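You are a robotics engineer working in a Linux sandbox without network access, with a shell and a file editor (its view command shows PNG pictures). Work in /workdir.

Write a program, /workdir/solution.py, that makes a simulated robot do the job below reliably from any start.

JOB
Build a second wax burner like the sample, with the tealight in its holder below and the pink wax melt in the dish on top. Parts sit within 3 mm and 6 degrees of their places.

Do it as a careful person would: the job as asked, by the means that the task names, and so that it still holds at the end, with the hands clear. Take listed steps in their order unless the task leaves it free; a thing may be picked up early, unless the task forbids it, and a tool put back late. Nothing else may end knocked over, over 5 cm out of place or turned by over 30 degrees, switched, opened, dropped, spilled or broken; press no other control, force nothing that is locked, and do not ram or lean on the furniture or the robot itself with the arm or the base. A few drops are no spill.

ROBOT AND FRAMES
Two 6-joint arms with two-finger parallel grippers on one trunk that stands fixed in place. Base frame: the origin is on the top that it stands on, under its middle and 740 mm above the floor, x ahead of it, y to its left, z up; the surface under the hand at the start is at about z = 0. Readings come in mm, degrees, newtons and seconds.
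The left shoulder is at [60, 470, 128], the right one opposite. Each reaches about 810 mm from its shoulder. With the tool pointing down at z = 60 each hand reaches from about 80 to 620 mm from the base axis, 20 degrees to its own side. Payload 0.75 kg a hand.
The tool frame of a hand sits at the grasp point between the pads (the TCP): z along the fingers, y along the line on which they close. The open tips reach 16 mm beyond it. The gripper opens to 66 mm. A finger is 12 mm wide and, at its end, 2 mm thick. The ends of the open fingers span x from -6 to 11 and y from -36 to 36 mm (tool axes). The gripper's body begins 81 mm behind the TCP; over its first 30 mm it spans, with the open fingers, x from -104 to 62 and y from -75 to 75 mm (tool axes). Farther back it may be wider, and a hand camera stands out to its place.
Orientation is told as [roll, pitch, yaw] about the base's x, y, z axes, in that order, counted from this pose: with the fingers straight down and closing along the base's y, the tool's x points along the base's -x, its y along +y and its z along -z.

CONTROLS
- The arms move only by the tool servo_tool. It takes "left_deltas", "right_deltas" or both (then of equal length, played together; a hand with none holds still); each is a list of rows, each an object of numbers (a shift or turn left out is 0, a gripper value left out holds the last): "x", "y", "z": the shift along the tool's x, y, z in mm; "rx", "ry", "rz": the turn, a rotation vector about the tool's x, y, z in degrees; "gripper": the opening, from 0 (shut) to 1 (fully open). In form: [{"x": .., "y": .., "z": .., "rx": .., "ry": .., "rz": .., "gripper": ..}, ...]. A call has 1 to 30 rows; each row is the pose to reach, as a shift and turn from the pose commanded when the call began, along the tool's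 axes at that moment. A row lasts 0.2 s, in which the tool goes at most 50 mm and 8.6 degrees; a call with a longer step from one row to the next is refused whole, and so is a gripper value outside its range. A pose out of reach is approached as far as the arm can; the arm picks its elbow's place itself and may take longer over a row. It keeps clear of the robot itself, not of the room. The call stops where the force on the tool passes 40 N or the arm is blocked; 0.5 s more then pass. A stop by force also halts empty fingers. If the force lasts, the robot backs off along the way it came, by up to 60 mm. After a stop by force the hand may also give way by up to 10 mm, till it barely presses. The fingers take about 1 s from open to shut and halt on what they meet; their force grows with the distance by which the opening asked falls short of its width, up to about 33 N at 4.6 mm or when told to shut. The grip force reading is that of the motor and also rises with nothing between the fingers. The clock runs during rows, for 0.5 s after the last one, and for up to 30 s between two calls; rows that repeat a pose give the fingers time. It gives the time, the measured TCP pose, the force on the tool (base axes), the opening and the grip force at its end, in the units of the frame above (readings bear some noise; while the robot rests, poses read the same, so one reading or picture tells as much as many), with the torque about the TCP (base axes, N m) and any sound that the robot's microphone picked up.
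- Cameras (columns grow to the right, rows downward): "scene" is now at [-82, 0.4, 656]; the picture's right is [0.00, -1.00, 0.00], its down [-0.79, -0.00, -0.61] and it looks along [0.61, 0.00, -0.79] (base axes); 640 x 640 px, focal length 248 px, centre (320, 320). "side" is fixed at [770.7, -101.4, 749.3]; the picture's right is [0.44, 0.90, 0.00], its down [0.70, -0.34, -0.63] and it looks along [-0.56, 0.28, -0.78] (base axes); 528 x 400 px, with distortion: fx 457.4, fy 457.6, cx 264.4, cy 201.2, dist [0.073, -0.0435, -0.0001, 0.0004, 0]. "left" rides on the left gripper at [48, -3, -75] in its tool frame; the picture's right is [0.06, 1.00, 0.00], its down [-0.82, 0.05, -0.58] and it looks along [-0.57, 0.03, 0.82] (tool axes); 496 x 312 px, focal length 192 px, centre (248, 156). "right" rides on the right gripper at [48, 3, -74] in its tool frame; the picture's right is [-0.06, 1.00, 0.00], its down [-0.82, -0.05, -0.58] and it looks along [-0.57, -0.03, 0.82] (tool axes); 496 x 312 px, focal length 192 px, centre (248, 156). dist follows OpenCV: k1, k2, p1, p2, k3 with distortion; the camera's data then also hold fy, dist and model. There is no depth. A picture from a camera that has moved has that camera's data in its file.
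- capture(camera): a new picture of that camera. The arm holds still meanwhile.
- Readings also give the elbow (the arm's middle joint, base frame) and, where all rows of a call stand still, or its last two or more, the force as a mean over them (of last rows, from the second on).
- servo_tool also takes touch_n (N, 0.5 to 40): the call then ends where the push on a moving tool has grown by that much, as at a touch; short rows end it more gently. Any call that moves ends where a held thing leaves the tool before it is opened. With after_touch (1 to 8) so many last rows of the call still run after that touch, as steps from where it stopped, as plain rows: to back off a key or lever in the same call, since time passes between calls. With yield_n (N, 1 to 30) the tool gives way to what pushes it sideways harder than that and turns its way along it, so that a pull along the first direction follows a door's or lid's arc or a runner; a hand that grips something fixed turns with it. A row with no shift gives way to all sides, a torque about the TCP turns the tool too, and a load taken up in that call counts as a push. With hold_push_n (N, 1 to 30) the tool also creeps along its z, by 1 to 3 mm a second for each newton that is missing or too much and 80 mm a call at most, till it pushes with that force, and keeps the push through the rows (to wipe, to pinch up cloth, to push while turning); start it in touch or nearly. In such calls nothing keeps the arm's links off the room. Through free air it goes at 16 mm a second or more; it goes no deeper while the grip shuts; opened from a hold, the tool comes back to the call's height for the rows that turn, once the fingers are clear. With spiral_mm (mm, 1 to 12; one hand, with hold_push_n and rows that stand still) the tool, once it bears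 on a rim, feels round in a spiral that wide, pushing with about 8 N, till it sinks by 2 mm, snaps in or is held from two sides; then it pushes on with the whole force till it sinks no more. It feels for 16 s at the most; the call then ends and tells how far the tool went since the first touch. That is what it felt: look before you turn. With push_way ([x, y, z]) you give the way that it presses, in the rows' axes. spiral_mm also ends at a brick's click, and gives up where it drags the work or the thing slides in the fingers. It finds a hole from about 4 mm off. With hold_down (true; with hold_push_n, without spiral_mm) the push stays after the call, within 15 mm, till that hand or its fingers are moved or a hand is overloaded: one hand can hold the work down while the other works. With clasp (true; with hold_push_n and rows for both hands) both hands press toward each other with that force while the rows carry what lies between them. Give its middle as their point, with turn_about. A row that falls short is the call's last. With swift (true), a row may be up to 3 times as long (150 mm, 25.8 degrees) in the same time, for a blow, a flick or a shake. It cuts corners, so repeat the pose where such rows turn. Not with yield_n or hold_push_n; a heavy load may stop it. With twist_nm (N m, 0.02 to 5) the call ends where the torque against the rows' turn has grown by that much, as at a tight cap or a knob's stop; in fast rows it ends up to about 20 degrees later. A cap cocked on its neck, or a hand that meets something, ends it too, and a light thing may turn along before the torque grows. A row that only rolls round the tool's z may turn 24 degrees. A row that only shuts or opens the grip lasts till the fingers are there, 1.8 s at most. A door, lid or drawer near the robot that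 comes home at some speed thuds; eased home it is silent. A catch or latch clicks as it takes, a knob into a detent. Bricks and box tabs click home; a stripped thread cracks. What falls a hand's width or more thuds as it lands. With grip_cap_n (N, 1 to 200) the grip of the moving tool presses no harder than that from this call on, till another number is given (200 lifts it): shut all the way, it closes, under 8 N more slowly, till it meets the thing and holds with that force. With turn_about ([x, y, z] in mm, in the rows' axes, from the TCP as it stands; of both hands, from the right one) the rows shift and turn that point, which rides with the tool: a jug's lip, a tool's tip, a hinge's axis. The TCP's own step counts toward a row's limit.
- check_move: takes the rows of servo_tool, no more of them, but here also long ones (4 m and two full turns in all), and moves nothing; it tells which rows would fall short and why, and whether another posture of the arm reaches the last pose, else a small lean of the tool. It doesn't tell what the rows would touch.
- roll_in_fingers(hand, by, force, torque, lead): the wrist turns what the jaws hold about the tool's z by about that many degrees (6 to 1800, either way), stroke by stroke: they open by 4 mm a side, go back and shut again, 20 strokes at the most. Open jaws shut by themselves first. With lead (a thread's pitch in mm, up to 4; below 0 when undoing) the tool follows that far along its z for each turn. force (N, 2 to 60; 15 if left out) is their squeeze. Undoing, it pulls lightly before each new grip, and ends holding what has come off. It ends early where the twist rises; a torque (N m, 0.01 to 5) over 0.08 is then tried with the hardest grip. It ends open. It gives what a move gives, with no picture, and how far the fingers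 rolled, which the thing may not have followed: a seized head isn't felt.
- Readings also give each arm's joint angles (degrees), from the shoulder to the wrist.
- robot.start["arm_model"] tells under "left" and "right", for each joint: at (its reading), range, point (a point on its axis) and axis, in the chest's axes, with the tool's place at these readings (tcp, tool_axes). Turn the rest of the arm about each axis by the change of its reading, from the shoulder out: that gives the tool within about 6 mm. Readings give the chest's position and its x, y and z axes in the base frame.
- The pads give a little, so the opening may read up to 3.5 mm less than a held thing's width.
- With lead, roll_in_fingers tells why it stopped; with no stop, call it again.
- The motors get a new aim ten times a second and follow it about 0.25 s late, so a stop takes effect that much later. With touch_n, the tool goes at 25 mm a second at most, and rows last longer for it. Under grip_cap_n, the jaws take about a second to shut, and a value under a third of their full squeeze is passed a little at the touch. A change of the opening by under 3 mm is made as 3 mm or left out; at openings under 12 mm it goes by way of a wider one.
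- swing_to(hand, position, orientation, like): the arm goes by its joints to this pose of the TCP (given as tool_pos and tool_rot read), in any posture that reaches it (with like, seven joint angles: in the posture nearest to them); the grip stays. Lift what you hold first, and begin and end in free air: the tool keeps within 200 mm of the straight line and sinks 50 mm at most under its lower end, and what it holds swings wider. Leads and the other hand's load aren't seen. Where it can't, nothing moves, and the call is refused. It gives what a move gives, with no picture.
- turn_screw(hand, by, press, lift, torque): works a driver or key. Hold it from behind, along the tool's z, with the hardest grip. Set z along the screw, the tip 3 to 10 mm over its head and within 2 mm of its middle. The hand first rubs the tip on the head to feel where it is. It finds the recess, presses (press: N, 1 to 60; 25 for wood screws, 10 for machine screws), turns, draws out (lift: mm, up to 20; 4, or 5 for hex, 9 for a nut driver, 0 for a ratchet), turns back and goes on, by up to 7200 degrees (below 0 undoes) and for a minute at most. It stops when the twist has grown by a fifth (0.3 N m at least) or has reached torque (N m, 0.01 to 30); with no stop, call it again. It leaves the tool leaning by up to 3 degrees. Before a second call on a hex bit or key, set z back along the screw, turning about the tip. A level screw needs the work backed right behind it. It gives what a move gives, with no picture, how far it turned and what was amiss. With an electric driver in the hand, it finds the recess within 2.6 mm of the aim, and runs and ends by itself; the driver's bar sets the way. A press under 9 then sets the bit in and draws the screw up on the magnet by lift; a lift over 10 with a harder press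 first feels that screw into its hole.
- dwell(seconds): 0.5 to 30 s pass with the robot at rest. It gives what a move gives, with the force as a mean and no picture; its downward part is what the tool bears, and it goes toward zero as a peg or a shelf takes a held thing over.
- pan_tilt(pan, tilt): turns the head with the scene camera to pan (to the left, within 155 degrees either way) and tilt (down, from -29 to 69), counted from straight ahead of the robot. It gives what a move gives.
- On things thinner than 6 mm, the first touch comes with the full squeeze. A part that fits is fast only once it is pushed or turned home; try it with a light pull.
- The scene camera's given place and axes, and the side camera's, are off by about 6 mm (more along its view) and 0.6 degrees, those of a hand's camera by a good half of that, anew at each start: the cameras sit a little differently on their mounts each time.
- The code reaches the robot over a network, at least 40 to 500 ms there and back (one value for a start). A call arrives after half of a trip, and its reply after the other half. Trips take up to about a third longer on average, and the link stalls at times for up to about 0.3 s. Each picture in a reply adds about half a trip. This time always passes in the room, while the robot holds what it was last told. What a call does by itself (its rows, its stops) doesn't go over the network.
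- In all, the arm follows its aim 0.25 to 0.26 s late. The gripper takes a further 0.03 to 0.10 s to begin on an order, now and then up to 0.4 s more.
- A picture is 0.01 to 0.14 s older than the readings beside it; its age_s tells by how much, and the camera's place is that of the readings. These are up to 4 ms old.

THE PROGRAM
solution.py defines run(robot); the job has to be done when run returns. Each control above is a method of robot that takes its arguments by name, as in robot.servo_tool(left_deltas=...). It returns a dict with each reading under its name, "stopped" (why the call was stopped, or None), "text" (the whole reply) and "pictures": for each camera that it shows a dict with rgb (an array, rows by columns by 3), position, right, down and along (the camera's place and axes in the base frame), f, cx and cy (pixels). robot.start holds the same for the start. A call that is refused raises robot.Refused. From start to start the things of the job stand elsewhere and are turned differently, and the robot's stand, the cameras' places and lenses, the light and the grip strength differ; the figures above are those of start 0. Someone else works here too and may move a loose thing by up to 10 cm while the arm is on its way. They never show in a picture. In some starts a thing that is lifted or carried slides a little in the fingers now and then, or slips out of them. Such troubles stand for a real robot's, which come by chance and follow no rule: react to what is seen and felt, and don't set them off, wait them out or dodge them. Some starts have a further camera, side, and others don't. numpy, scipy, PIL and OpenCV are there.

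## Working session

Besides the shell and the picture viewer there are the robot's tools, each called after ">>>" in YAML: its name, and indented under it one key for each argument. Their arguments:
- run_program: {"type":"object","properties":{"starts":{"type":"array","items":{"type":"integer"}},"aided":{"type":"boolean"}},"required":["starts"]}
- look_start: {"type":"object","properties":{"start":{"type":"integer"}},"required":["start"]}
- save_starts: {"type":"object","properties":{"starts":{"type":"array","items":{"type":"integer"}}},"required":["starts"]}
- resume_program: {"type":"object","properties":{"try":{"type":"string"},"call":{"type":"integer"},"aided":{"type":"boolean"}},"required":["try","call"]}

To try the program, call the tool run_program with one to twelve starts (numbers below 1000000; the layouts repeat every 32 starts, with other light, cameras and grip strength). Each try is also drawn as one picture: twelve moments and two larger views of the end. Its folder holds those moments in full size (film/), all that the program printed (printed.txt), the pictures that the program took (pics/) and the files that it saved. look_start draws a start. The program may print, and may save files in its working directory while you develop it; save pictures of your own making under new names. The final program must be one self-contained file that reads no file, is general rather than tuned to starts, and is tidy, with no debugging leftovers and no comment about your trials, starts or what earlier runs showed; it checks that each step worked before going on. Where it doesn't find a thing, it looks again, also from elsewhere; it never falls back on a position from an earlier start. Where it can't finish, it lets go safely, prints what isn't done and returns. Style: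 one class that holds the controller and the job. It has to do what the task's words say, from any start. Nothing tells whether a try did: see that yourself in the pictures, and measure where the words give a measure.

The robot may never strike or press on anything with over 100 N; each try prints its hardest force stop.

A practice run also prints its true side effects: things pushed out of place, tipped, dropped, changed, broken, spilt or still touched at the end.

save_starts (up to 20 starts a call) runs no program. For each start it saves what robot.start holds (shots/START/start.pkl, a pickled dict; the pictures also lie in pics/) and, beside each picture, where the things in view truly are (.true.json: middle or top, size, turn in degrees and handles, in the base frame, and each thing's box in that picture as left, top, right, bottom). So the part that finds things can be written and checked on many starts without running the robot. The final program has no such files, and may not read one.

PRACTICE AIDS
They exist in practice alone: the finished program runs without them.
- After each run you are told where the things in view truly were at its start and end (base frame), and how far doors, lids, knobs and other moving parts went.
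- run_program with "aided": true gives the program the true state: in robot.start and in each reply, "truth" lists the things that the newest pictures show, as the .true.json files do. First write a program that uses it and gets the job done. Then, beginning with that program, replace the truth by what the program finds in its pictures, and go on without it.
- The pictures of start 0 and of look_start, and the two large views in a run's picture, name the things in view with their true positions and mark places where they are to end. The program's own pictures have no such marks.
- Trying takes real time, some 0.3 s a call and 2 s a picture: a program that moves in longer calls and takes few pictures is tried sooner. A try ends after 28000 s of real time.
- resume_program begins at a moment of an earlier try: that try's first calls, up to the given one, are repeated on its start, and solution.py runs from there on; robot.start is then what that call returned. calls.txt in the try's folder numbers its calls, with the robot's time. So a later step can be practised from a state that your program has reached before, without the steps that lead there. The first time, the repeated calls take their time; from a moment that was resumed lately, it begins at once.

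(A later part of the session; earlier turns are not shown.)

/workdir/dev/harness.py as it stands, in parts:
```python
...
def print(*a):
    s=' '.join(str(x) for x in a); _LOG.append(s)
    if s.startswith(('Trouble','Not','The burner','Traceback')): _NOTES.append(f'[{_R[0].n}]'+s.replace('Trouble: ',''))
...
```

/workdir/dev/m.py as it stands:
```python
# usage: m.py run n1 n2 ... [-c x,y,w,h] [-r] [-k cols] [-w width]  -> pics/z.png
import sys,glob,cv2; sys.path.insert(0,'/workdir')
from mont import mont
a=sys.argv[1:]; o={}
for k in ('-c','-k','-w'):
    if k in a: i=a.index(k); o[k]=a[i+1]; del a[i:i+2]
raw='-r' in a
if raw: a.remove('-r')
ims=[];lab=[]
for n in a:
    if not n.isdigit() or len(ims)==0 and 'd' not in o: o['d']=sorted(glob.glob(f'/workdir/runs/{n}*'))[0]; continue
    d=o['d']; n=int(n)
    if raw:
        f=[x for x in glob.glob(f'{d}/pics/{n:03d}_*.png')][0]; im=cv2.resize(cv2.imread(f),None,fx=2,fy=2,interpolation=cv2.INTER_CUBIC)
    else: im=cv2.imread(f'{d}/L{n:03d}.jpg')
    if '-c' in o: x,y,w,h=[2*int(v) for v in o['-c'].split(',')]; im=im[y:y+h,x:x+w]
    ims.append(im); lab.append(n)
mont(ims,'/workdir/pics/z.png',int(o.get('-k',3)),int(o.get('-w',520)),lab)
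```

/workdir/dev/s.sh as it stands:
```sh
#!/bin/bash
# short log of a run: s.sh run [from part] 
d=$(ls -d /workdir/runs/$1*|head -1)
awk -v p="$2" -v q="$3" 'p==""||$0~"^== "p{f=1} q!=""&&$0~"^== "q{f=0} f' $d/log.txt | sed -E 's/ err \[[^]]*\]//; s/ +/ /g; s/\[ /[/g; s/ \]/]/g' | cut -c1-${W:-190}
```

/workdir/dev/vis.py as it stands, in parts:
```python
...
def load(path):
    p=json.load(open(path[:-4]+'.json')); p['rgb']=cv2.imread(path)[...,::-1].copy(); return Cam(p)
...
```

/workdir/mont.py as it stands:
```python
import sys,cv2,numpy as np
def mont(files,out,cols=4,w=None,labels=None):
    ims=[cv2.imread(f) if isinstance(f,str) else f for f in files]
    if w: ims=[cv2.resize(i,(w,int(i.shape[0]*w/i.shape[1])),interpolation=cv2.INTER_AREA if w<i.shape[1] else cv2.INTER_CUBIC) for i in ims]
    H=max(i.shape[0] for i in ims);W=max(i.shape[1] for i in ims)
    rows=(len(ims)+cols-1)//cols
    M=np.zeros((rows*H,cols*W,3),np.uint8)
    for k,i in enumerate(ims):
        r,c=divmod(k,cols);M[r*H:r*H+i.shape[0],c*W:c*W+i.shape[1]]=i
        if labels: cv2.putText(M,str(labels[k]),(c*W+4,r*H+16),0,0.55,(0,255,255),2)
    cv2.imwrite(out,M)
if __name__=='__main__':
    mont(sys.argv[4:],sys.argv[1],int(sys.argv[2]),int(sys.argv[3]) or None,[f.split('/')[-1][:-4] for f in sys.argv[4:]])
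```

```bash
cd /workdir && python3 dev/m.py 011_start5 46 50 59 73 82 85 -k 2 -w 760
```

```text
(no output)
```

View /workdir/pics/z.png

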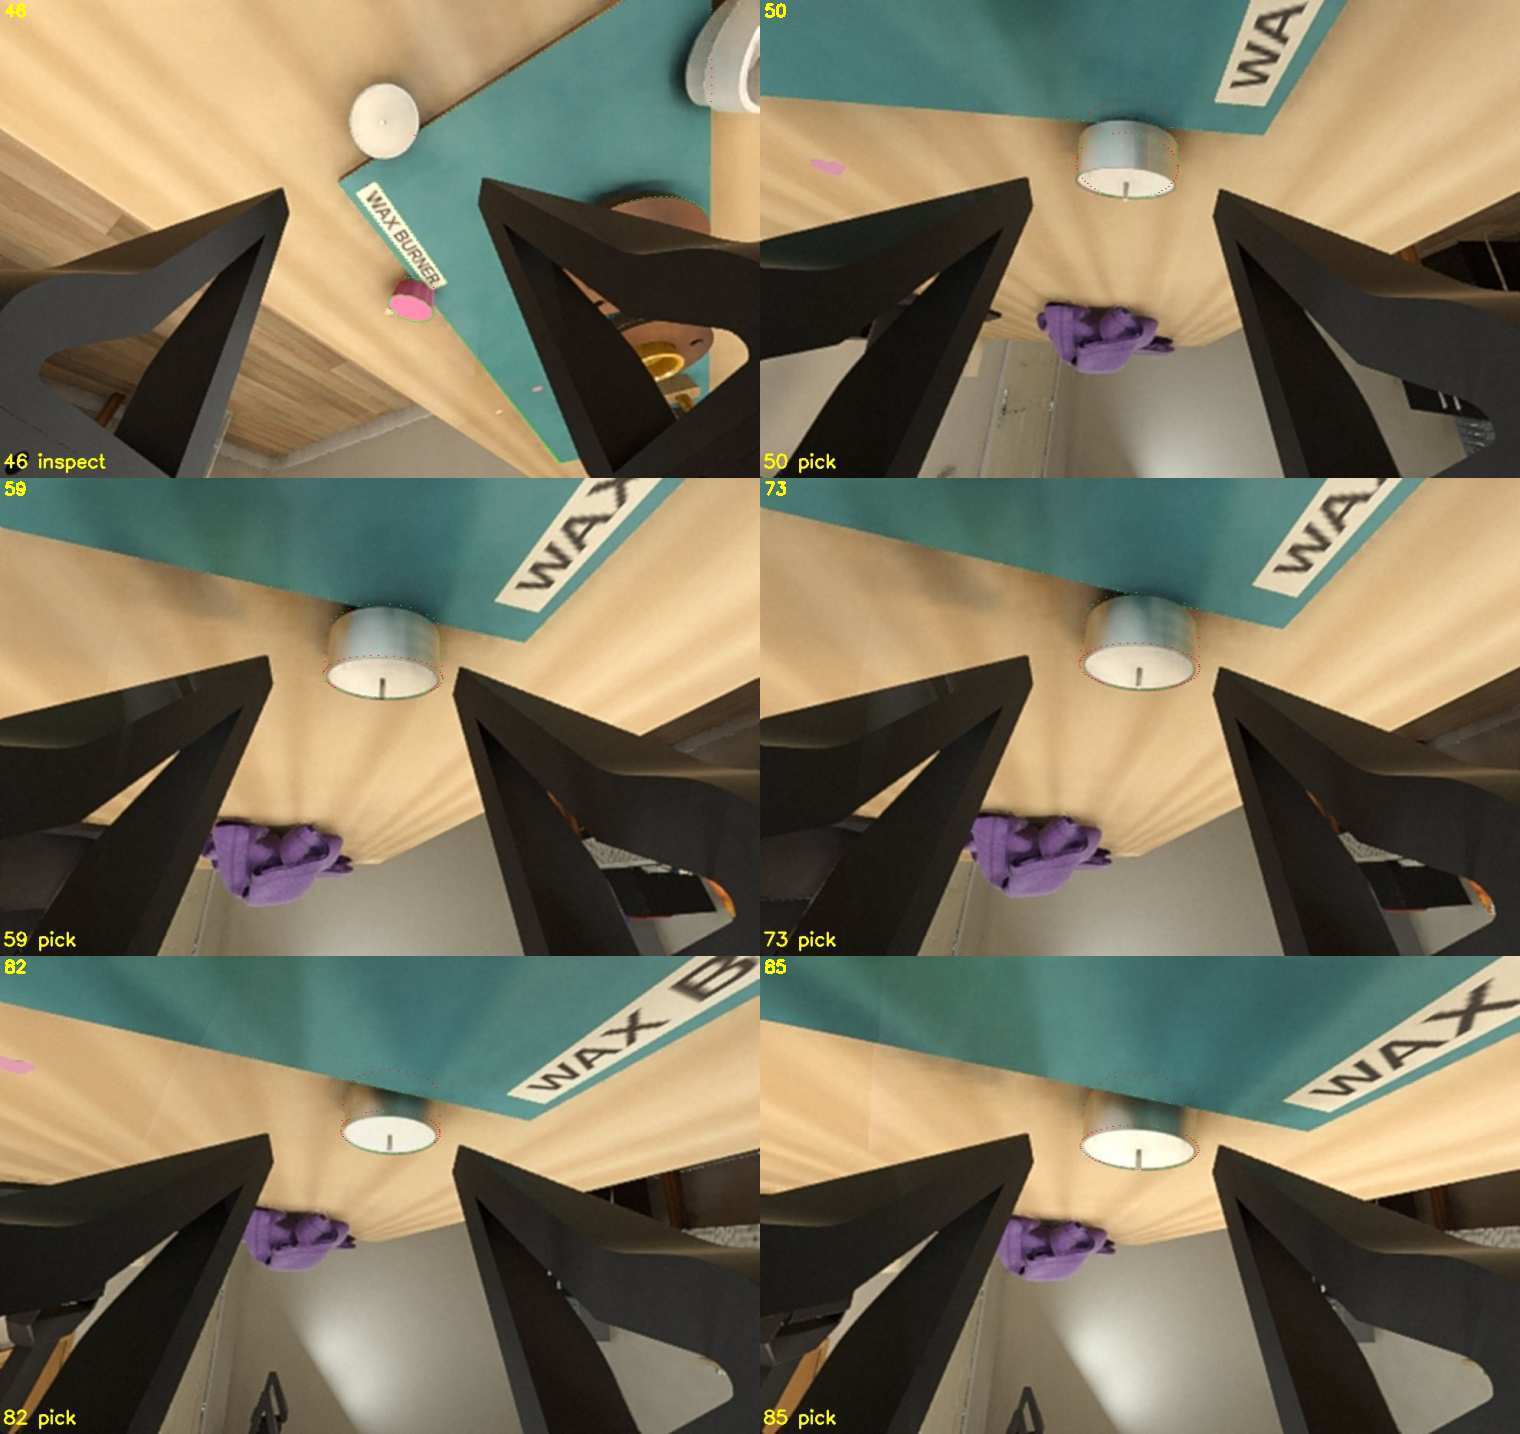

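```bash
cd /workdir && for s in 0 3 4; do echo "--- $s"; grep -E "^==|plan|judged|Trouble" runs/011_start$s/log.txt | cut -c1-150 | grep -E "plan|Trouble|loose"; done; W=250 dev/s.sh 011_start4 | grep -E "TRUE" | sed -E 's/held.* at / at /' | awk 'NR%1==0' | grep -oE "^ [a-z]+( [0-9])?|base \[.*" | paste - - | uniq -c | head -50
```

```text
--- 0
  plan holder left cost 1 q [41.8 42.7 62.1 -1.7 74.2 -6.8] lean 0 spot None 0.0s
  plan tealight left cost 22 q [60.8 51.4 48.4 -0.2 57.3 -3.2] lean 22 spot None 0.7s
  plan leg 1 left cost 16 q [ 41.    0.4 118.9 -16.1  59.1 -90.2] lean 12 spot None 0.2s
  plan leg 2 left cost 20 q [ 29.1  10.  105.2  -2.2  63.5  -4.1] lean 0 spot None 0.3s
  plan leg 3 left cost 3 q [26.2 18.4 92.8 -2.  68.1 -7.2] lean 0 spot None 0.0s
  plan ring left cost 5 q [59.4 43.8 60.4 -1.7 74.8 25.8] lean 0 spot None 0.1s
  plan dish left cost 23 q [71.5 42.5 65.6  2.1 48.7 -9. ] lean 22 spot None 0.8s
  plan melt right cost 19 q [44.6 32.5 81.4  2.8 45.5  8.2] lean 22 spot [-180.  260.    0.] 1.4s
  judged melt loose
  plan melt left cost 1 q [81.2 28.7 88.1 -2.  62.6  2.9] lean 0 spot None 0.1s
--- 3
  plan holder left cost 1 q [38.7 36.5 73.2  3.  72.1  3.1] lean 0 spot None 0.0s
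  plan tealight left cost 41 q [55.3 55.3 42.2 -1.7 52.6  6.6] lean 32 spot None 1.1s
  plan leg 1 left cost 17 q [  33.1   -3.9  124.3  -10.8   59.  -100.1] lean 12 spot None 0.2s
  plan leg 2 left cost 21 q [ 23.    5.8 110.1   2.4  65.8 -12.3] lean 0 spot None 0.3s
  plan leg 3 left cost 3 q [20.5 14.3 98.4  3.  69.2  0. ] lean 0 spot None 0.0s
  plan ring left cost 4 q [58.1 37.1 72.2  2.8 72.9 21.8] lean 0 spot None 0.0s
  plan dish left cost 15 q [65.5 42.6 60.9  2.8 66.3  0. ] lean 12 spot None 0.5s
  plan melt left cost 56 q [40.5 45.8 58.  15.9 60.4  5.8] lean 42 spot [-60. 180.   0.] 0.7s
  judged melt loose
  plan melt left cost 1 q [ 62.2   9.2 119.3   2.8  53.6  -3.4] lean 0 spot None 0.0s
--- 4
  plan holder left cost 1 q [39.6 42.3 62.8  3.2 74.6 -5. ] lean 0 spot None 0.0s
  plan tealight left cost 61 q [ 35.   51.   54.1  35.3  57.6 -32.1] lean 42 spot None 0.7s
  plan leg 1 left cost 16 q [ 35.4  -0.1 118.4 -10.1  59.5 -92.5] lean 12 spot None 0.2s
  plan leg 2 left cost 21 q [ 26.6   9.5 105.5   3.   64.6  -2.9] lean 0 spot None 0.3s
  plan leg 3 left cost 3 q [23.5 17.5 93.8  3.3 68.3 -6. ] lean 0 spot None 0.0s
  plan ring left cost 7 q [57.5 44.4 59.   3.3 76.3 28.4] lean 0 spot None 0.0s
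  plan dish left cost 47 q [67.8 55.9 38.1  3.1 66.2 -8.4] lean 32 spot None 0.6s
  plan melt left cost 1 q [66.7 32.5 81.7  3.1 65.7 -7.8] lean 0 spot None 0.0s
      2  search	 search
      2  holder	base [-0.1 0. -0.]
      1  search	 search
      4  holder	base [-0.1 0. -0.]
      1  holder	base [-0.1 0.1 -0.]
      1  holder	base [-0.2 0.3 -0.]
      1  holder	base [-0.2 0.1 -0.]
      1  holder	base [-0.5 0.1 -0.]
      1  holder	base [-0.2 0.1 -0.]
      4  tealight	base [-0.2 0.1 -0.]
      1  tealight	base [-1.4 0.4 -0.]
      1  tealight	base [-1.6 0.1 -0.]
      1  tealight	base [-1.3 -0.1 -0.]
      1  tealight	base [-1.2 -0.3 -0.]
      1  tealight	base [-1.6 0.3 -0.]
      1  tealight	base [0.4 -0. -0.]
      1  tealight	base [-0.9 -0.3 -0.]
      1  tealight	base [-1.3 -0.8 -0.]
      1  leg 1	base [-0.6 -0.9 -0.]
      1  leg 1	base [-0.5 -1. -0.]
      1  leg 1	base [-0.5 -1.3 -0.]
      1  leg 1	base [-0.5 -1. -0.]
      1  leg 1	base [-1.2 -1. -0.]
      1  leg 1	base [-1.1 -1. -0.]
      1  leg 1	base [-0.9 -0.9 -0.]
      1  leg 1	base [-0.9 -0.8 -0.]
      1  leg 1	base [-0.9 -0.9 -0.]
      1  leg 1	base [-1. 0. -0.]
      1  leg 1	base [-0.9 -0.7 -0.]
      1  leg 2	base [-0.6 -0.7 -0.]
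      1  leg 2	base [-0.5 -0.8 -0.]
      1  leg 2	base [-0.2 -0.7 -0.]
      1  leg 2	base [-0.5 -0.8 -0.]
      1  leg 2	base [-1. -0.6 -0.]
      1  leg 2	base [-1.1 -0.7 -0.]
      1  leg 2	base [-1.1 -0.8 -0.]
      1  leg 2	base [-1. -0.7 -0.]
      1  leg 3	base [-0.5 -0.8 -0.]
      1  leg 3	base [-0.5 -0.5 -0.]
      1  leg 3	base [-0.4 -0.1 -0.]
      1  leg 3	base [-0.6 -0. -0.]
      1  leg 3	base [-0.2 -0.7 -0.]
      1  leg 3	base [-0.2 -0.6 -0.]
      1  leg 3	base [0.1 -0.2 -0.]
      1  leg 3	base [-0. -0.2 -0.]
      4  ring	base [-0. -0.2 -0.]
      1  ring	base [-0.3 -0.3 -0.]
      1  ring	base [-0.5 -0.4 -0.]
      1  ring	base [-0.7 -0.2 -0.]
      1  ring	base [-0.9 -0.1 -0.]
```

```bash
cd /workdir && cat runs/011_start5/pics/050_left.json; echo; python3 - <<'EOF'
import pickle
d,log,room=pickle.load(open('/workdir/runs/011_start1/dump.pkl','rb'))
print(log[23][2]['text'])
print(log[22][2].keys())
EOF
```

```text
time: 41.7
left_tool_pos: [367.5, 172.1, 70.3]
left_tool_rot: [-2.1, 2.2, -39.0]
left_ft_force: [0.2, 1.0, 1.9]
left_torque: [0.05, 0.0, 0.0]
left_width: 12.1
left_grip_force: 0.1
left_joint angles: [43.0, 20.3, 0.0, 93.0, 2.4, 68.7, 3.1]
left_elbow: [176.9, 361.1, 389.0]
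right_tool_pos: [330.6, -471.1, 257.0]
right_tool_rot: [1.1, -0.1, -0.1]
right_ft_force: [-0.5, -0.7, -0.2]
right_torque: [0.02, 0.01, 0.03]
right_width: 66.0
right_grip_force: 0.0
right_joint angles: [-1.0, -16.6, 0.0, 102.0, 1.1, 94.6, -0.9]
right_elbow: [31.1, -469.1, 433.0]
left joints allow a turn about the tool's z of: [170.0, -170.0]
chest position: [-0.1, -0.1, 128.0]
chest axes: [[1.0, 0.0, 0.0], [0.0, 1.0, 0.0], [0.0, 0.0, 1.0]]
head pan, tilt: [16.9, 58.2]
stopped in row 10 (left hand): the held thing left the tool; the commanded pose is now the measured one
dict_keys(['stopped', 'text', 'taken', 'truth'])cat: runs/011_start5/pics/050_left.json: No such file or directory
```

```bash
cd /workdir && ls runs/011_start5/pics | sed -n 20,34p; sed -n 44,52p runs/011_start5/calls.txt; cat runs/011_start5/pics/049_left.json; W=250 dev/s.sh 011_start4 dish | grep -vE "line<|pass_over" | sed -n 14,70p
```

```text
019_left.png
021_left.json
021_left.png
024_left.json
024_left.png
027_left.json
027_left.png
030_left.json
030_left.png
034_left.json
034_left.png
037_left.json
037_left.png
039_left.json
039_left.png
44 66.8 s capture
45 70.5 s servo_tool
46 70.7 s capture
47 77.5 s servo_tool
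48 84.2 s servo_tool
49 85.2 s servo_tool
50 85.4 s capture
51 89.9 s servo_tool
52 90.1 s capture
 dish at [-318.4 91.7 5.7] ax(-13.0,-0.1) yaw -0.8 seat miss [-324.6 49.8 -99.3 0.1 -13. -0.] TRUE-est [-0.9 -1.5 -0.4] tilt 12 base [-1.6 0.2 -0.]
 [203] look left pick tool [-316.8 95.6 62.4] w 66.0 corr [-0.8 0. 0.5 0. -0.6 -0.2] hits 161/168 dish:0.96/120
 dish at [-318.5 91.4 5.9] ax(-13.5,0.0) yaw -0.8 seat miss [-324.7 49.5 -99.1 -0. -13.5 -0.] TRUE-est [-0.6 -1.2 -0.6] tilt 12 base [-1.6 0.2 -0.]
 [207] look left pick tool [-321.6 92.7 35.9] w 66.0 corr [1.6 0.7 -0.9 -0.1 0.7 0.2] hits 141/156 dish:0.88/120
 dish at [-318.8 91.3 5.5] ax(-12.5,0.2) yaw -0.7 seat miss [-325. 49.4 -99.5 -0.2 -12.5 -0.] TRUE-est [-0.6 -1.1 -0.2] tilt 12 base [-1.6 0.2 -0.]
 [211] grip 0 -> 57.0 force 33.2
 [213] look left check_load tool [-324.4 92.6 69.2] w 57.0 corr [-0.6 -0.6 0.4 -0.1 0.3 0.1] hits 143/166 dish:0.82/118
 dish held [-14.7 -0.2 -29.4] ax(32.8,0.2) yaw 162.1 at [-320.5 92. 36.5] ax(-13.0,-0.4) yaw -0.7 seat miss [-326.7 50. -68.5 0.4 -13. -0.] TRUE-est [1.2 -0.6 -0.2] tilt 12 base [-1.6 0.2 -0.]
== dish put 213 366.5
 [215] look left check_load tool [10.2 49.7 161.6] w 57.0 corr [0.6 2.8 -5. -0.4 0.1 -0.2] hits 294/308 ring:1.00/95 dish:0.90/118
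 dish held [-14.9 -0.2 -29.4] ax(31.8,0.2) yaw 162.3 at [6.8 47.5 128.9] ax(1.8,1.3) yaw 16.2 seat miss [0.5 5.4 23.9 -1.3 1.8 -0.] TRUE-est [-0.7 0.6 1.1] tilt 1 base [-1.5 0.2 -0.]
 [218] look left check_load tool [8.2 41.8 154.] w 57.0 corr [-0. -1.6 1. -0.2 0.1 0.1] hits 275/292 ring:0.96/94 dish:0.89/117
 dish held [-14.9 -0.2 -29.5] ax(31.8,0.2) yaw 162.3 at [5.8 40.2 121.1] ax(-0.1,0.2) yaw 15.9 seat miss [-0.5 -1.7 16.1 -0.2 -0.1 -0.] TRUE-est [-0.9 0.1 0.9] tilt 1 base [-1.5 0.4 -0.]
 [221] look left check_load tool [9.5 43.4 152.4] w 57.0 corr [0. -0. -0.2 0. 0.1 0.] hits 265/279 ring:0.98/91 dish:0.90/118
 dish held [-14.9 -0.2 -29.5] ax(31.9,0.3) yaw 162.3 at [7.1 42. 119.4] ax(-0.1,-0.2) yaw 16.0 seat miss [0.7 0.1 14.4 0.2 -0.1 -0.] TRUE-est [-1.3 0.4 0.6] tilt 1 base [-1.6 0.5 -0.]
 [223] look left check_load tool [7.1 42.6 137.2] w 57.0 corr [0.2 -0. 0.2 -0. -0. 0.] hits 232/261 ring:0.78/86 dish:0.93/117
 dish held [-14.9 -0.1 -29.4] ax(31.3,0.2) yaw 162.4 at [4.5 41. 104.4] ax(0.5,0.6) yaw 16.1 seat miss [-1.6 -0.2 -0.6 -0.6 0.5 0.] TRUE-est [-1.9 1.1 0.6] tilt 0 base [-1.3 1.3 -0.]
 [224] grip 66 -> 66.0 force 0.0
 [227] grip 66 -> 66.0 force 0.0
 [228] look left judge tool [19.5 52. 173.8] w 66.0 corr [0.8 -0.4 -0.5 -0. 0.1 -0.] hits 416/417 ring:0.99/107 dish:1.00/120
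 dish at [5.7 43. 104.4] ax(0.6,0.4) yaw 16.1 seat miss [-0.6 0.4 -0.6 -0.4 0.6 -0.] TRUE-est [-2.1 0.2 0.6] tilt 0 base [-1.6 0. -0.]
 judged dish built
== melt sight 228 390.9
 [230] look left inspect tool [-169.2 147. 121.] w 66.0 corr [-0.3 -3.8 6. 0.5 -0.1 0.1] hits 170/171 base:1.00/18
 melt at [-168.6 153. -0.] ax(-0.0,0.0) yaw 0.0 seat miss [-173.8 109.9 -109. -0. -0. -0.] TRUE-est [0.4 0.4 0.] tilt 0 base [-1. -0.1 -0.]
 search melt True [-167.6 154.2 -0.] ax(0.0,0.0) yaw -0.0 1.00/60 TRUE [-168.3 153.4 9.] tilt 0
 plan melt left cost 1 q [66.7 32.5 81.7 3.1 65.7 -7.8] lean 0 spot None 0.0s
== melt pick 230 396.0
 [232] look left pick tool [-170.5 152.6 68.9] w 57.9 corr [-0.1 0.1 -0.1 0.1 -0.1 0.] hits 142/143 melt:1.00/60
 melt at [-167.9 154.3 0.] ax(0.0,0.0) yaw -0.0 seat miss [-173. 111.3 -109. -0. 0. -0.] TRUE-est [-0.4 -0.9 -0.] tilt 0 base [-1. -0.1 -0.]
 [234] look left pick tool [-171.3 152.8 45.1] w 57.9 corr [-0.1 0.3 -0.4 0. -0.1 -0.] hits 124/130 melt:0.90/60
 melt at [-168. 154.3 0.] ax(0.0,0.0) yaw -0.0 seat miss [-173.1 111.3 -109. -0. 0. -0.] TRUE-est [-0.3 -0.9 -0.] tilt 0 base [-1. -0.1 -0.]
 [236] look left pick tool [-170.6 153.1 27.3] w 57.9 corr [-0.1 0.3 0.1 0. 0. 0.] hits 121/129 melt:0.87/63
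 melt at [-168. 154.2 -0.] ax(0.0,0.0) yaw -0.0 seat miss [-173.1 111.1 -109. -0. 0. -0.] TRUE-est [-0.3 -0.8 0.] tilt 0 base [-1. -0.1 -0.]
 [237] grip 0 -> 37.2 force 7.7
 [239] look left check_load tool [-169.3 151.3 70.] w 37.2 corr [0.3 -0.5 0.4 -0. 0. 0.] hits 112/128 melt:0.70/54
 melt held [-2.5 0.1 -27.6] ax(-4.4,0.5) yaw 165.1 at [-166.8 151.8 42.4] ax(4.3,0.8) yaw 0.2 seat miss [-172. 108.7 -66.6 -0.8 4.3 -0.] TRUE-est [-1. -0.5 0.6] tilt 0 base [-1. -0.1 -0.]
== melt put 239 410.8
 [241] look left check_load tool [1.7 42.4 173.4] w 37.2 corr [1.2 0.4 -1. -0.4 0.1 -0.2] hits 474/489 ring:1.00/107 dish:0.97/64 melt:0.80/60
 melt held [-2.3 -0.2 -27.5] ax(-1.8,0.1) yaw 165.1 at [4.4 45.3 146.1] ax(-1.5,-1.4) yaw 31.1 seat miss [-1.6 1. 37.1 1.4 -1.5 0.] TRUE-est [-1.5 -0.9 0.9] tilt 4 base [-1.5 -1. -0.]
 [245] look left check_load tool [3.5 41.8 161.2] w 37.2 corr [-0. -0.2 -0.3 -0.1 0. 0.] hits 450/463 ring:1.00/97 dish:0.95/60 melt:0.84/61
 melt held [-2.5 -0.2 -27.6] ax(-0.4,0.0) yaw 165.1 at [5.8 44.4 133.7] ax(-1.0,-1.0) yaw 30.9 seat miss [-0.5 -0. 24.7 1. -1. 0.] TRUE-est [-0.9 -0.9 1.3] tilt 2 base [-1.7 -1. -0.]
 [247] look left check_load tool [4.6 42.1 145.3] w 37.2 corr [0. 0.1 -0.6 -0. -0. -0.1] hits 470/488 ring:0.99/99 dish:0.95/85 melt:0.83/63
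 melt held [-2.6 -0.1 -27.5] ax(-0.2,-0.3) yaw 165.1 at [6.6 44.1 117.8] ax(-0.5,0.0) yaw 30.7 seat miss [0.4 -0.3 8.8 -0. -0.5 0.] TRUE-est [-1.7 -0.8 1.2] tilt 1 base [-1.7 -1. -0.]
 [248] grip 42 -> 42.0 force 0.1
 [251] grip 66 -> 66.0 force 0.2
 [252] look left judge tool [4.1 41.6 183.8] w 66.0 corr [-0. 0.1 0.6 0. -0. 0.1] hits 611/612 ring:1.00/125 dish:1.00/120 melt:0.98/60
 melt at [6.4 44.4 108.9] ax(0.7,0.5) yaw 30.7 seat miss [0.8 0.2 -0.1 -0.5 0.7 -0.] TRUE-est [-1.8 -1.2 0.1] tilt 0 base [-1.3 -0.9 -0.]
 judged melt built
The burner is built.
calls 253 time 437.2 cpu 15cat: runs/011_start5/pics/049_left.json: No such file or directory
```

```bash
cd /workdir && ls runs/011_start5/pics/*.png | wc -l; grep -c capture runs/011_start5/calls.txt; W=250 dev/s.sh 011_start4 "holder put" "leg 1" | sed -E 's/held.* at / at /'| cut -c1-200
```

```text
92
88
== holder put 27 47.7
 [28] pass_over<travel n=9 miss [1.2 0.4 -2.5 0. -0.2 0.1] F [0.5 -1.4 -1.5] w 45.3
 [29] look left check_load tool [-0.4 35.4 64.8] w 45.3 corr [1. -0. 1.1 0.1 -0.1 0.] hits 451/475 base:0.92/104 holder:0.89/84 tealight:0.92/59 ring:1.00/29
 holder  at [2.4 38.3 40.5] ax(-0.3,0.3) yaw 0.0 seat miss [2.4 0.3 18.5 -0.3 -0.3 0.] TRUE-est [-0.4 -0.2 -1.5] tilt 1 base [-0.1 0.1 -0.]
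 [30] line<settle n=2 miss [1.1 0.6 1.7 -0.1 0. -0.3] F [-0.2 0.1 -0.6] w 45.3
 [31] line<settle n=2 miss [-0.4 -1.4 1.5 -0.3 0. 0.] F [1.5 -1.7 0.1] w 45.3
 [32] line<settle n=2 miss [1.1 0.8 -0.8 0.1 -0.2 0.] F [0.2 -0.7 -1.3] w 45.3
 [33] look left check_load tool [-1.6 35.7 54.4] w 45.3 corr [-0.1 -0. -0.1 -0. 0. 0.] hits 417/449 base:0.86/99 holder:0.90/84 tealight:0.86/59 ring:1.00/31
 holder  at [1.1 38.8 30.1] ax(0.2,-0.1) yaw 0.1 seat miss [0.9 1. 8.1 0.1 0.2 -0.] TRUE-est [-1.1 -0.7 -1.1] tilt 1 base [-0.2 0.3 -0.]
 [34] line<settle n=2 miss [0.1 2.3 0.5 0.1 -0.1 0.] F [-1.1 0.5 -1.9] w 45.3
 [35] line<settle n=2 miss [-0.5 -0. 0.4 -0.2 -0. 0.] F [1.5 -2.1 -0.6] w 45.3
 [36] look left check_load tool [-3.1 35. 55.6] w 45.3 corr [-0.1 0.2 -0.2 0. 0. 0.] hits 430/457 base:0.87/109 holder:0.89/84 tealight:0.95/59 ring:1.00/31
 holder  at [-0.3 37.9 31.2] ax(-0.0,0.2) yaw 0.1 seat miss [-0.5 -0.1 9.2 -0.2 -0. 0.] TRUE-est [-0.6 -0.9 -1.2] tilt 1 base [-0.2 0.1 -0.]
 [37] line<put n=5 miss [0.4 1. 3. 0.1 0.1 -0.2] F [-2.2 1. 7.1] w 45.3
 [38] look left check_load tool [-2. 35.9 47.6] w 45.3 corr [0.2 -0.1 0.2 -0. -0. 0.] hits 411/445 base:0.85/110 holder:0.90/84 tealight:0.85/59 ring:1.00/31
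 holder  at [0.9 39. 23.3] ax(-0.1,-0.2) yaw -0.0 seat miss [0.4 1.1 1.3 0.2 -0.1 -0.] TRUE-est [-0.9 -1. -1.3] tilt 1 base [-0.5 0.1 -0.]
 [39] grip 56 -> 56.1 force 0.2
 [40] line<release n=4 miss [-0.1 -0.3 2.9 -0.3 0.2 0.1] F [0.4 -0.7 -2.1] w 56.1
 [41] line<release n=4 miss [-0.3 -0.3 1.8 -0.3 0.2 -0.3] F [0.6 -1.1 0.7] w 56.1
 [42] grip 66 -> 66.0 force 0.0
 [43] look left judge tool [-1.6 34.4 87.8] w 66.0 corr [0.1 -0.3 0.1 -0.1 -0. -0.1] hits 574/586 base:0.95/124 holder:1.00/83 tealight:0.98/59 leg 3:1.00/28 ring:0.94/77
 holder at [0.5 39.4 23.4] ax(0.9,0.4) yaw -0.0 seat miss [0.3 1.4 1.4 -0.4 0.9 -0.] TRUE-est [-0.7 -0.4 -1.4] tilt 0 base [-0.2 0.1 -0.]
 judged holder built
 plan tealight left cost 61 q [35. 51. 54.1 35.3 57.6 -32.1] lean 42 spot None 0.7s
== tealight pick 43 70.7
 [44] pass_over<travel n=12 miss [1. -1. -1.6 0.2 -0.2 0.1] F [-2.3 1.8 -0.7] w 57.9
 [45] look left pick tool [-127.6 -116.5 56.8] w 57.9 corr [-4.9 5.2 -7.6 0.5 0.2 -0.1] hits 176/184 tealight:0.93/84
 tealight at [-148.7 -115. 6.5] ax(-1.8,-20.1) yaw -1.1 seat miss [-149.2 -154.4 -19.5 20.1 -1.8 -0.] TRUE-est [-1. -0.1 -0.3] tilt 19 base [-0.2 0.1 -0.]
 [46] line<settle n=3 miss [0.5 0.3 0.1 0.1 0. -0.1] F [-1.6 0.5 -1.1] w 57.9
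 [47] look left pick tool [-135.7 -120.5 46.6] w 57.9 corr [-1.5 -0. -0.9 0.1 0.1 -0.] hits 150/154 tealight:0.96/84
 tealight at [-148.7 -114.8 6.5] ax(-1.6,-20.0) yaw -1.1 seat miss [-149.2 -154.2 -19.5 20. -1.6 -0.] TRUE-est [-1. -0.3 -0.3] tilt 19 base [-0.2 0.1 -0.]
 [48] line<settle n=3 miss [-0. -0.1 0.4 0.1 -0.2 -0.2] F [-3. 3.1 -1.2] w 57.9
 [49] look left pick tool [-145.5 -121.4 32.5] w 57.9 corr [-0.8 0.1 -0.3 0. 0.1 -0.1] hits 126/130 tealight:0.96/83
 tealight at [-148.6 -114.4 6.6] ax(-1.4,-20.1) yaw -1.1 seat miss [-149.1 -153.8 -19.4 20.1 -1.5 -0.] TRUE-est [-1.1 -0.6 -0.3] tilt 19 base [-0.2 0.1 -0.]
 [50] grip 0 -> 36.3 force 16.1
 [51] line<pick n=7 miss [0.6 -1.5 1.5 -0.2 -0.1 0.2] F [5.1 -1.9 -1.7] w 36.3
 [52] look left check_load tool [-144.2 -124.7 67.8] w 36.3 corr [0.7 -0.4 -0.6 -0.2 0.2 0.1] hits 184/189 tealight:0.93/70
 tealight  at [-149.1 -119.1 43.4] ax(-0.3,-20.2) yaw -0.5 seat miss [-149.6 -158.5 17.4 20.2 -0.3 -0.] TRUE-est [-2.6 -1. -1.2] tilt 19 base [-0.2 0.1 -0.]
== tealight put 52 86.2
 [54] pass_over<travel n=33 miss [-0.4 1.4 -0.2 0.4 0.2 -0.5] F [0.9 -2.4 -1.] w 36.3
 [55] look left check_load tool [-2. 35.7 95.] w 36.3 corr [2.2 -9. 15.4 -0.2 -0.7 -0.4] hits 471/505 base:0.89/62 holder:0.97/75 tealight:1.00/64 leg 1:0.96/45 leg 2:1.00/23 leg 3:0.93/57
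 tealight  at [3.7 30.9 68.5] ax(-4.6,2.7) yaw 103.9 seat miss [2.7 -8.4 42.5 -2.7 -4.6 -0.] TRUE-est [2.9 -5.2 -4.] tilt 7 base [-1.4 0.4 -0.]
 [56] line<settle n=4 miss [0.4 0.6 1.9 -0.3 0.4 0.3] F [-0.3 1.6 -0.2] w 36.3
 [57] line<settle n=2 miss [0.4 0.2 -0.3 -0.1 -0.2 0.1] F [-0.8 0.9 -1.2] w 36.3
 [58] look left check_load tool [-2.2 43. 70.] w 36.3 corr [-0. -0.1 -0.7 -0. 0.1 -0.1] hits 425/463 base:0.75/95 holder:1.00/39 tealight:1.00/64 leg 1:1.00/20 leg 3:0.96/82
 tealight  at [2.6 38.3 43.1] ax(-3.4,2.4) yaw 104.0 seat miss [1.5 -1.3 17.1 -2.4 -3.4 -0.] TRUE-est [2.2 -4.5 -3.5] tilt 6 base [-1.6 0.1 -0.]
 [59] line<settle n=3 miss [-0.5 -1. 0.4 -0.1 0.2 -0.1] F [-0.3 -0.4 -1.] w 36.3
 [60] line<settle n=2 miss [1.1 -0.2 0. 0.1 -0.1 0.] F [-0.4 1.5 -0.7] w 36.3
 [61] line<settle n=2 miss [-0.6 -0.8 1.2 -0.1 0.1 0.1] F [-0.3 0.3 -0.3] w 36.3
 [62] look left check_load tool [-1.8 42.5 72.2] w 36.3 corr [0.9 0.2 -0.3 0.1 -0.1 0.1] hits 400/434 base:0.73/95 holder:1.00/38 tealight:1.00/63 leg 1:1.00/16 leg 3:0.92/87
 tealight  at [2.4 38. 44.8] ax(-2.2,2.3) yaw 104.2 seat miss [1.5 -1.1 18.8 -2.3 -2.2 -0.] TRUE-est [2.3 -4.2 -4.3] tilt 5 base [-1.3 -0.1 -0.]
 [63] line<settle n=2 miss [-1. -0.2 -0.5 -0.2 0.1 -0.] F [0.8 -1.5 0.8] w 36.3
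 [64] line<settle n=2 miss [-0.6 0.3 -0.2 -0. 0. -0.2] F [-0.1 0.1 0.7] w 36.3
 [65] look left check_load tool [-2.2 42.8 71.3] w 36.3 corr [0.6 0. -0.2 -0. 0. 0.] hits 385/420 base:0.72/94 holder:0.97/37 tealight:0.98/61 leg 3:0.93/87
 tealight  at [1.7 38.7 43.3] ax(-1.0,0.9) yaw 104.1 seat miss [0.8 -0.4 17.3 -0.9 -1. -0.] TRUE-est [1.7 -3.7 -3.8] tilt 4 base [-1.2 -0.3 -0.]
 [66] line<put n=5 miss [-2.5 2.2 2.7 -0.2 -0. -0.2] F [-2.7 0.5 9.1] w 36.3
 [67] look left check_load tool [-4.9 45. 62.5] w 36.3 corr [0.1 0. -0.5 -0. 0. -0.1] hits 306/366 base:0.76/96 holder:1.00/26 tealight:0.37/46 leg 3:0.94/82
 tealight  at [-1.5 41.3 34.3] ax(-0.0,0.2) yaw 103.8 seat miss [-3. 2.9 8.3 -0.2 -0. 0.] TRUE-est [1.6 -4.2 0.2] tilt 36 base [-1.6 0.3 -0.]
 [68] line<put n=3 miss [-1. -0.2 3.1 -0.2 0.5 0.2] F [1.5 -1.3 -1.4] w 36.3
 [69] line<settle n=10 miss [-0.4 -1.7 3.8 -0.6 0.6 0.1] F [-0.6 -0.7 1.2] w 36.3
 [70] line<settle n=2 miss [0.3 1.2 -4.7 0.7 -0.5 -0.3] F [1.4 -0.8 -0.3] w 36.3
 [71] line<settle n=2 miss [0.2 0. 0.1 -0. -0.2 0.3] F [-1. 0.6 0.9] w 36.3
 [72] look left check_load tool [5.6 42.3 68.6] w 36.3 corr [2.2 3.5 -5. 0.3 -0.3 0.7] hits 332/356 base:0.91/127 holder:1.00/24 tealight:1.00/44 leg 3:1.00/38 ring:0.53/17
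 tealight  at [3.9 41.2 39.1] ax(-3.0,3.3) yaw 109.1 seat miss [0.5 -0.5 13.1 -3.3 -3. -0.] TRUE-est [1.5 0.4 -2.5] tilt 9 base [0.4 -0. -0.]
 [73] line<put n=5 miss [-0.4 0.5 1.3 0.1 -0.1 0.] F [-0.6 0.4 5.1] w 36.3
 [74] look left check_load tool [8.3 42.7 59.4] w 36.3 corr [2. 1.2 -0.9 -0.3 0.1 -0.3] hits 335/349 base:0.90/123 holder:0.98/43 tealight:1.00/44 leg 3:1.00/26
 tealight  at [5. 42.8 29.8] ax(0.0,1.5) yaw 109.0 seat miss [0.3 0.6 3.8 -1.5 0. -0.] TRUE-est [-0.2 0.2 -1.3] tilt 6 base [-0.9 -0.3 -0.]
 [75] grip 41 -> 41.1 force 0.0
 [76] line<release n=4 miss [0.6 1.2 0.4 -0.2 0.1 -0.2] F [-0.1 -0.1 -2.2] w 41.4
 [77] line<release n=4 miss [1.1 3.1 0. 0.2 -0.2 -0.3] F [-0.6 -0.2 -1.] w 41.4
 [78] grip 66 -> 66.0 force 0.1
 [79] look left judge tool [16. 43. 96.2] w 66.0 corr [0.8 0.2 -0.9 -0.5 0.2 -0.2] hits 569/585 base:1.00/132 holder:0.84/83 tealight:1.00/60 leg 2:0.99/70 leg 3:1.00/52 ring:1.00/28
 tealight at [5.2 42.7 26.2] ax(1.3,1.0) yaw 109.0 seat miss [0. -0.3 0.2 -1. 1.3 -0.] TRUE-est [-0.6 -0.6 0.3] tilt 0 base [-1.3 -0.8 -0.]
 judged tealight built
 plan leg 1 left cost 16 q [35.4 -0.1 118.4 -10.1 59.5 -92.5] lean 12 spot None 0.2s
```

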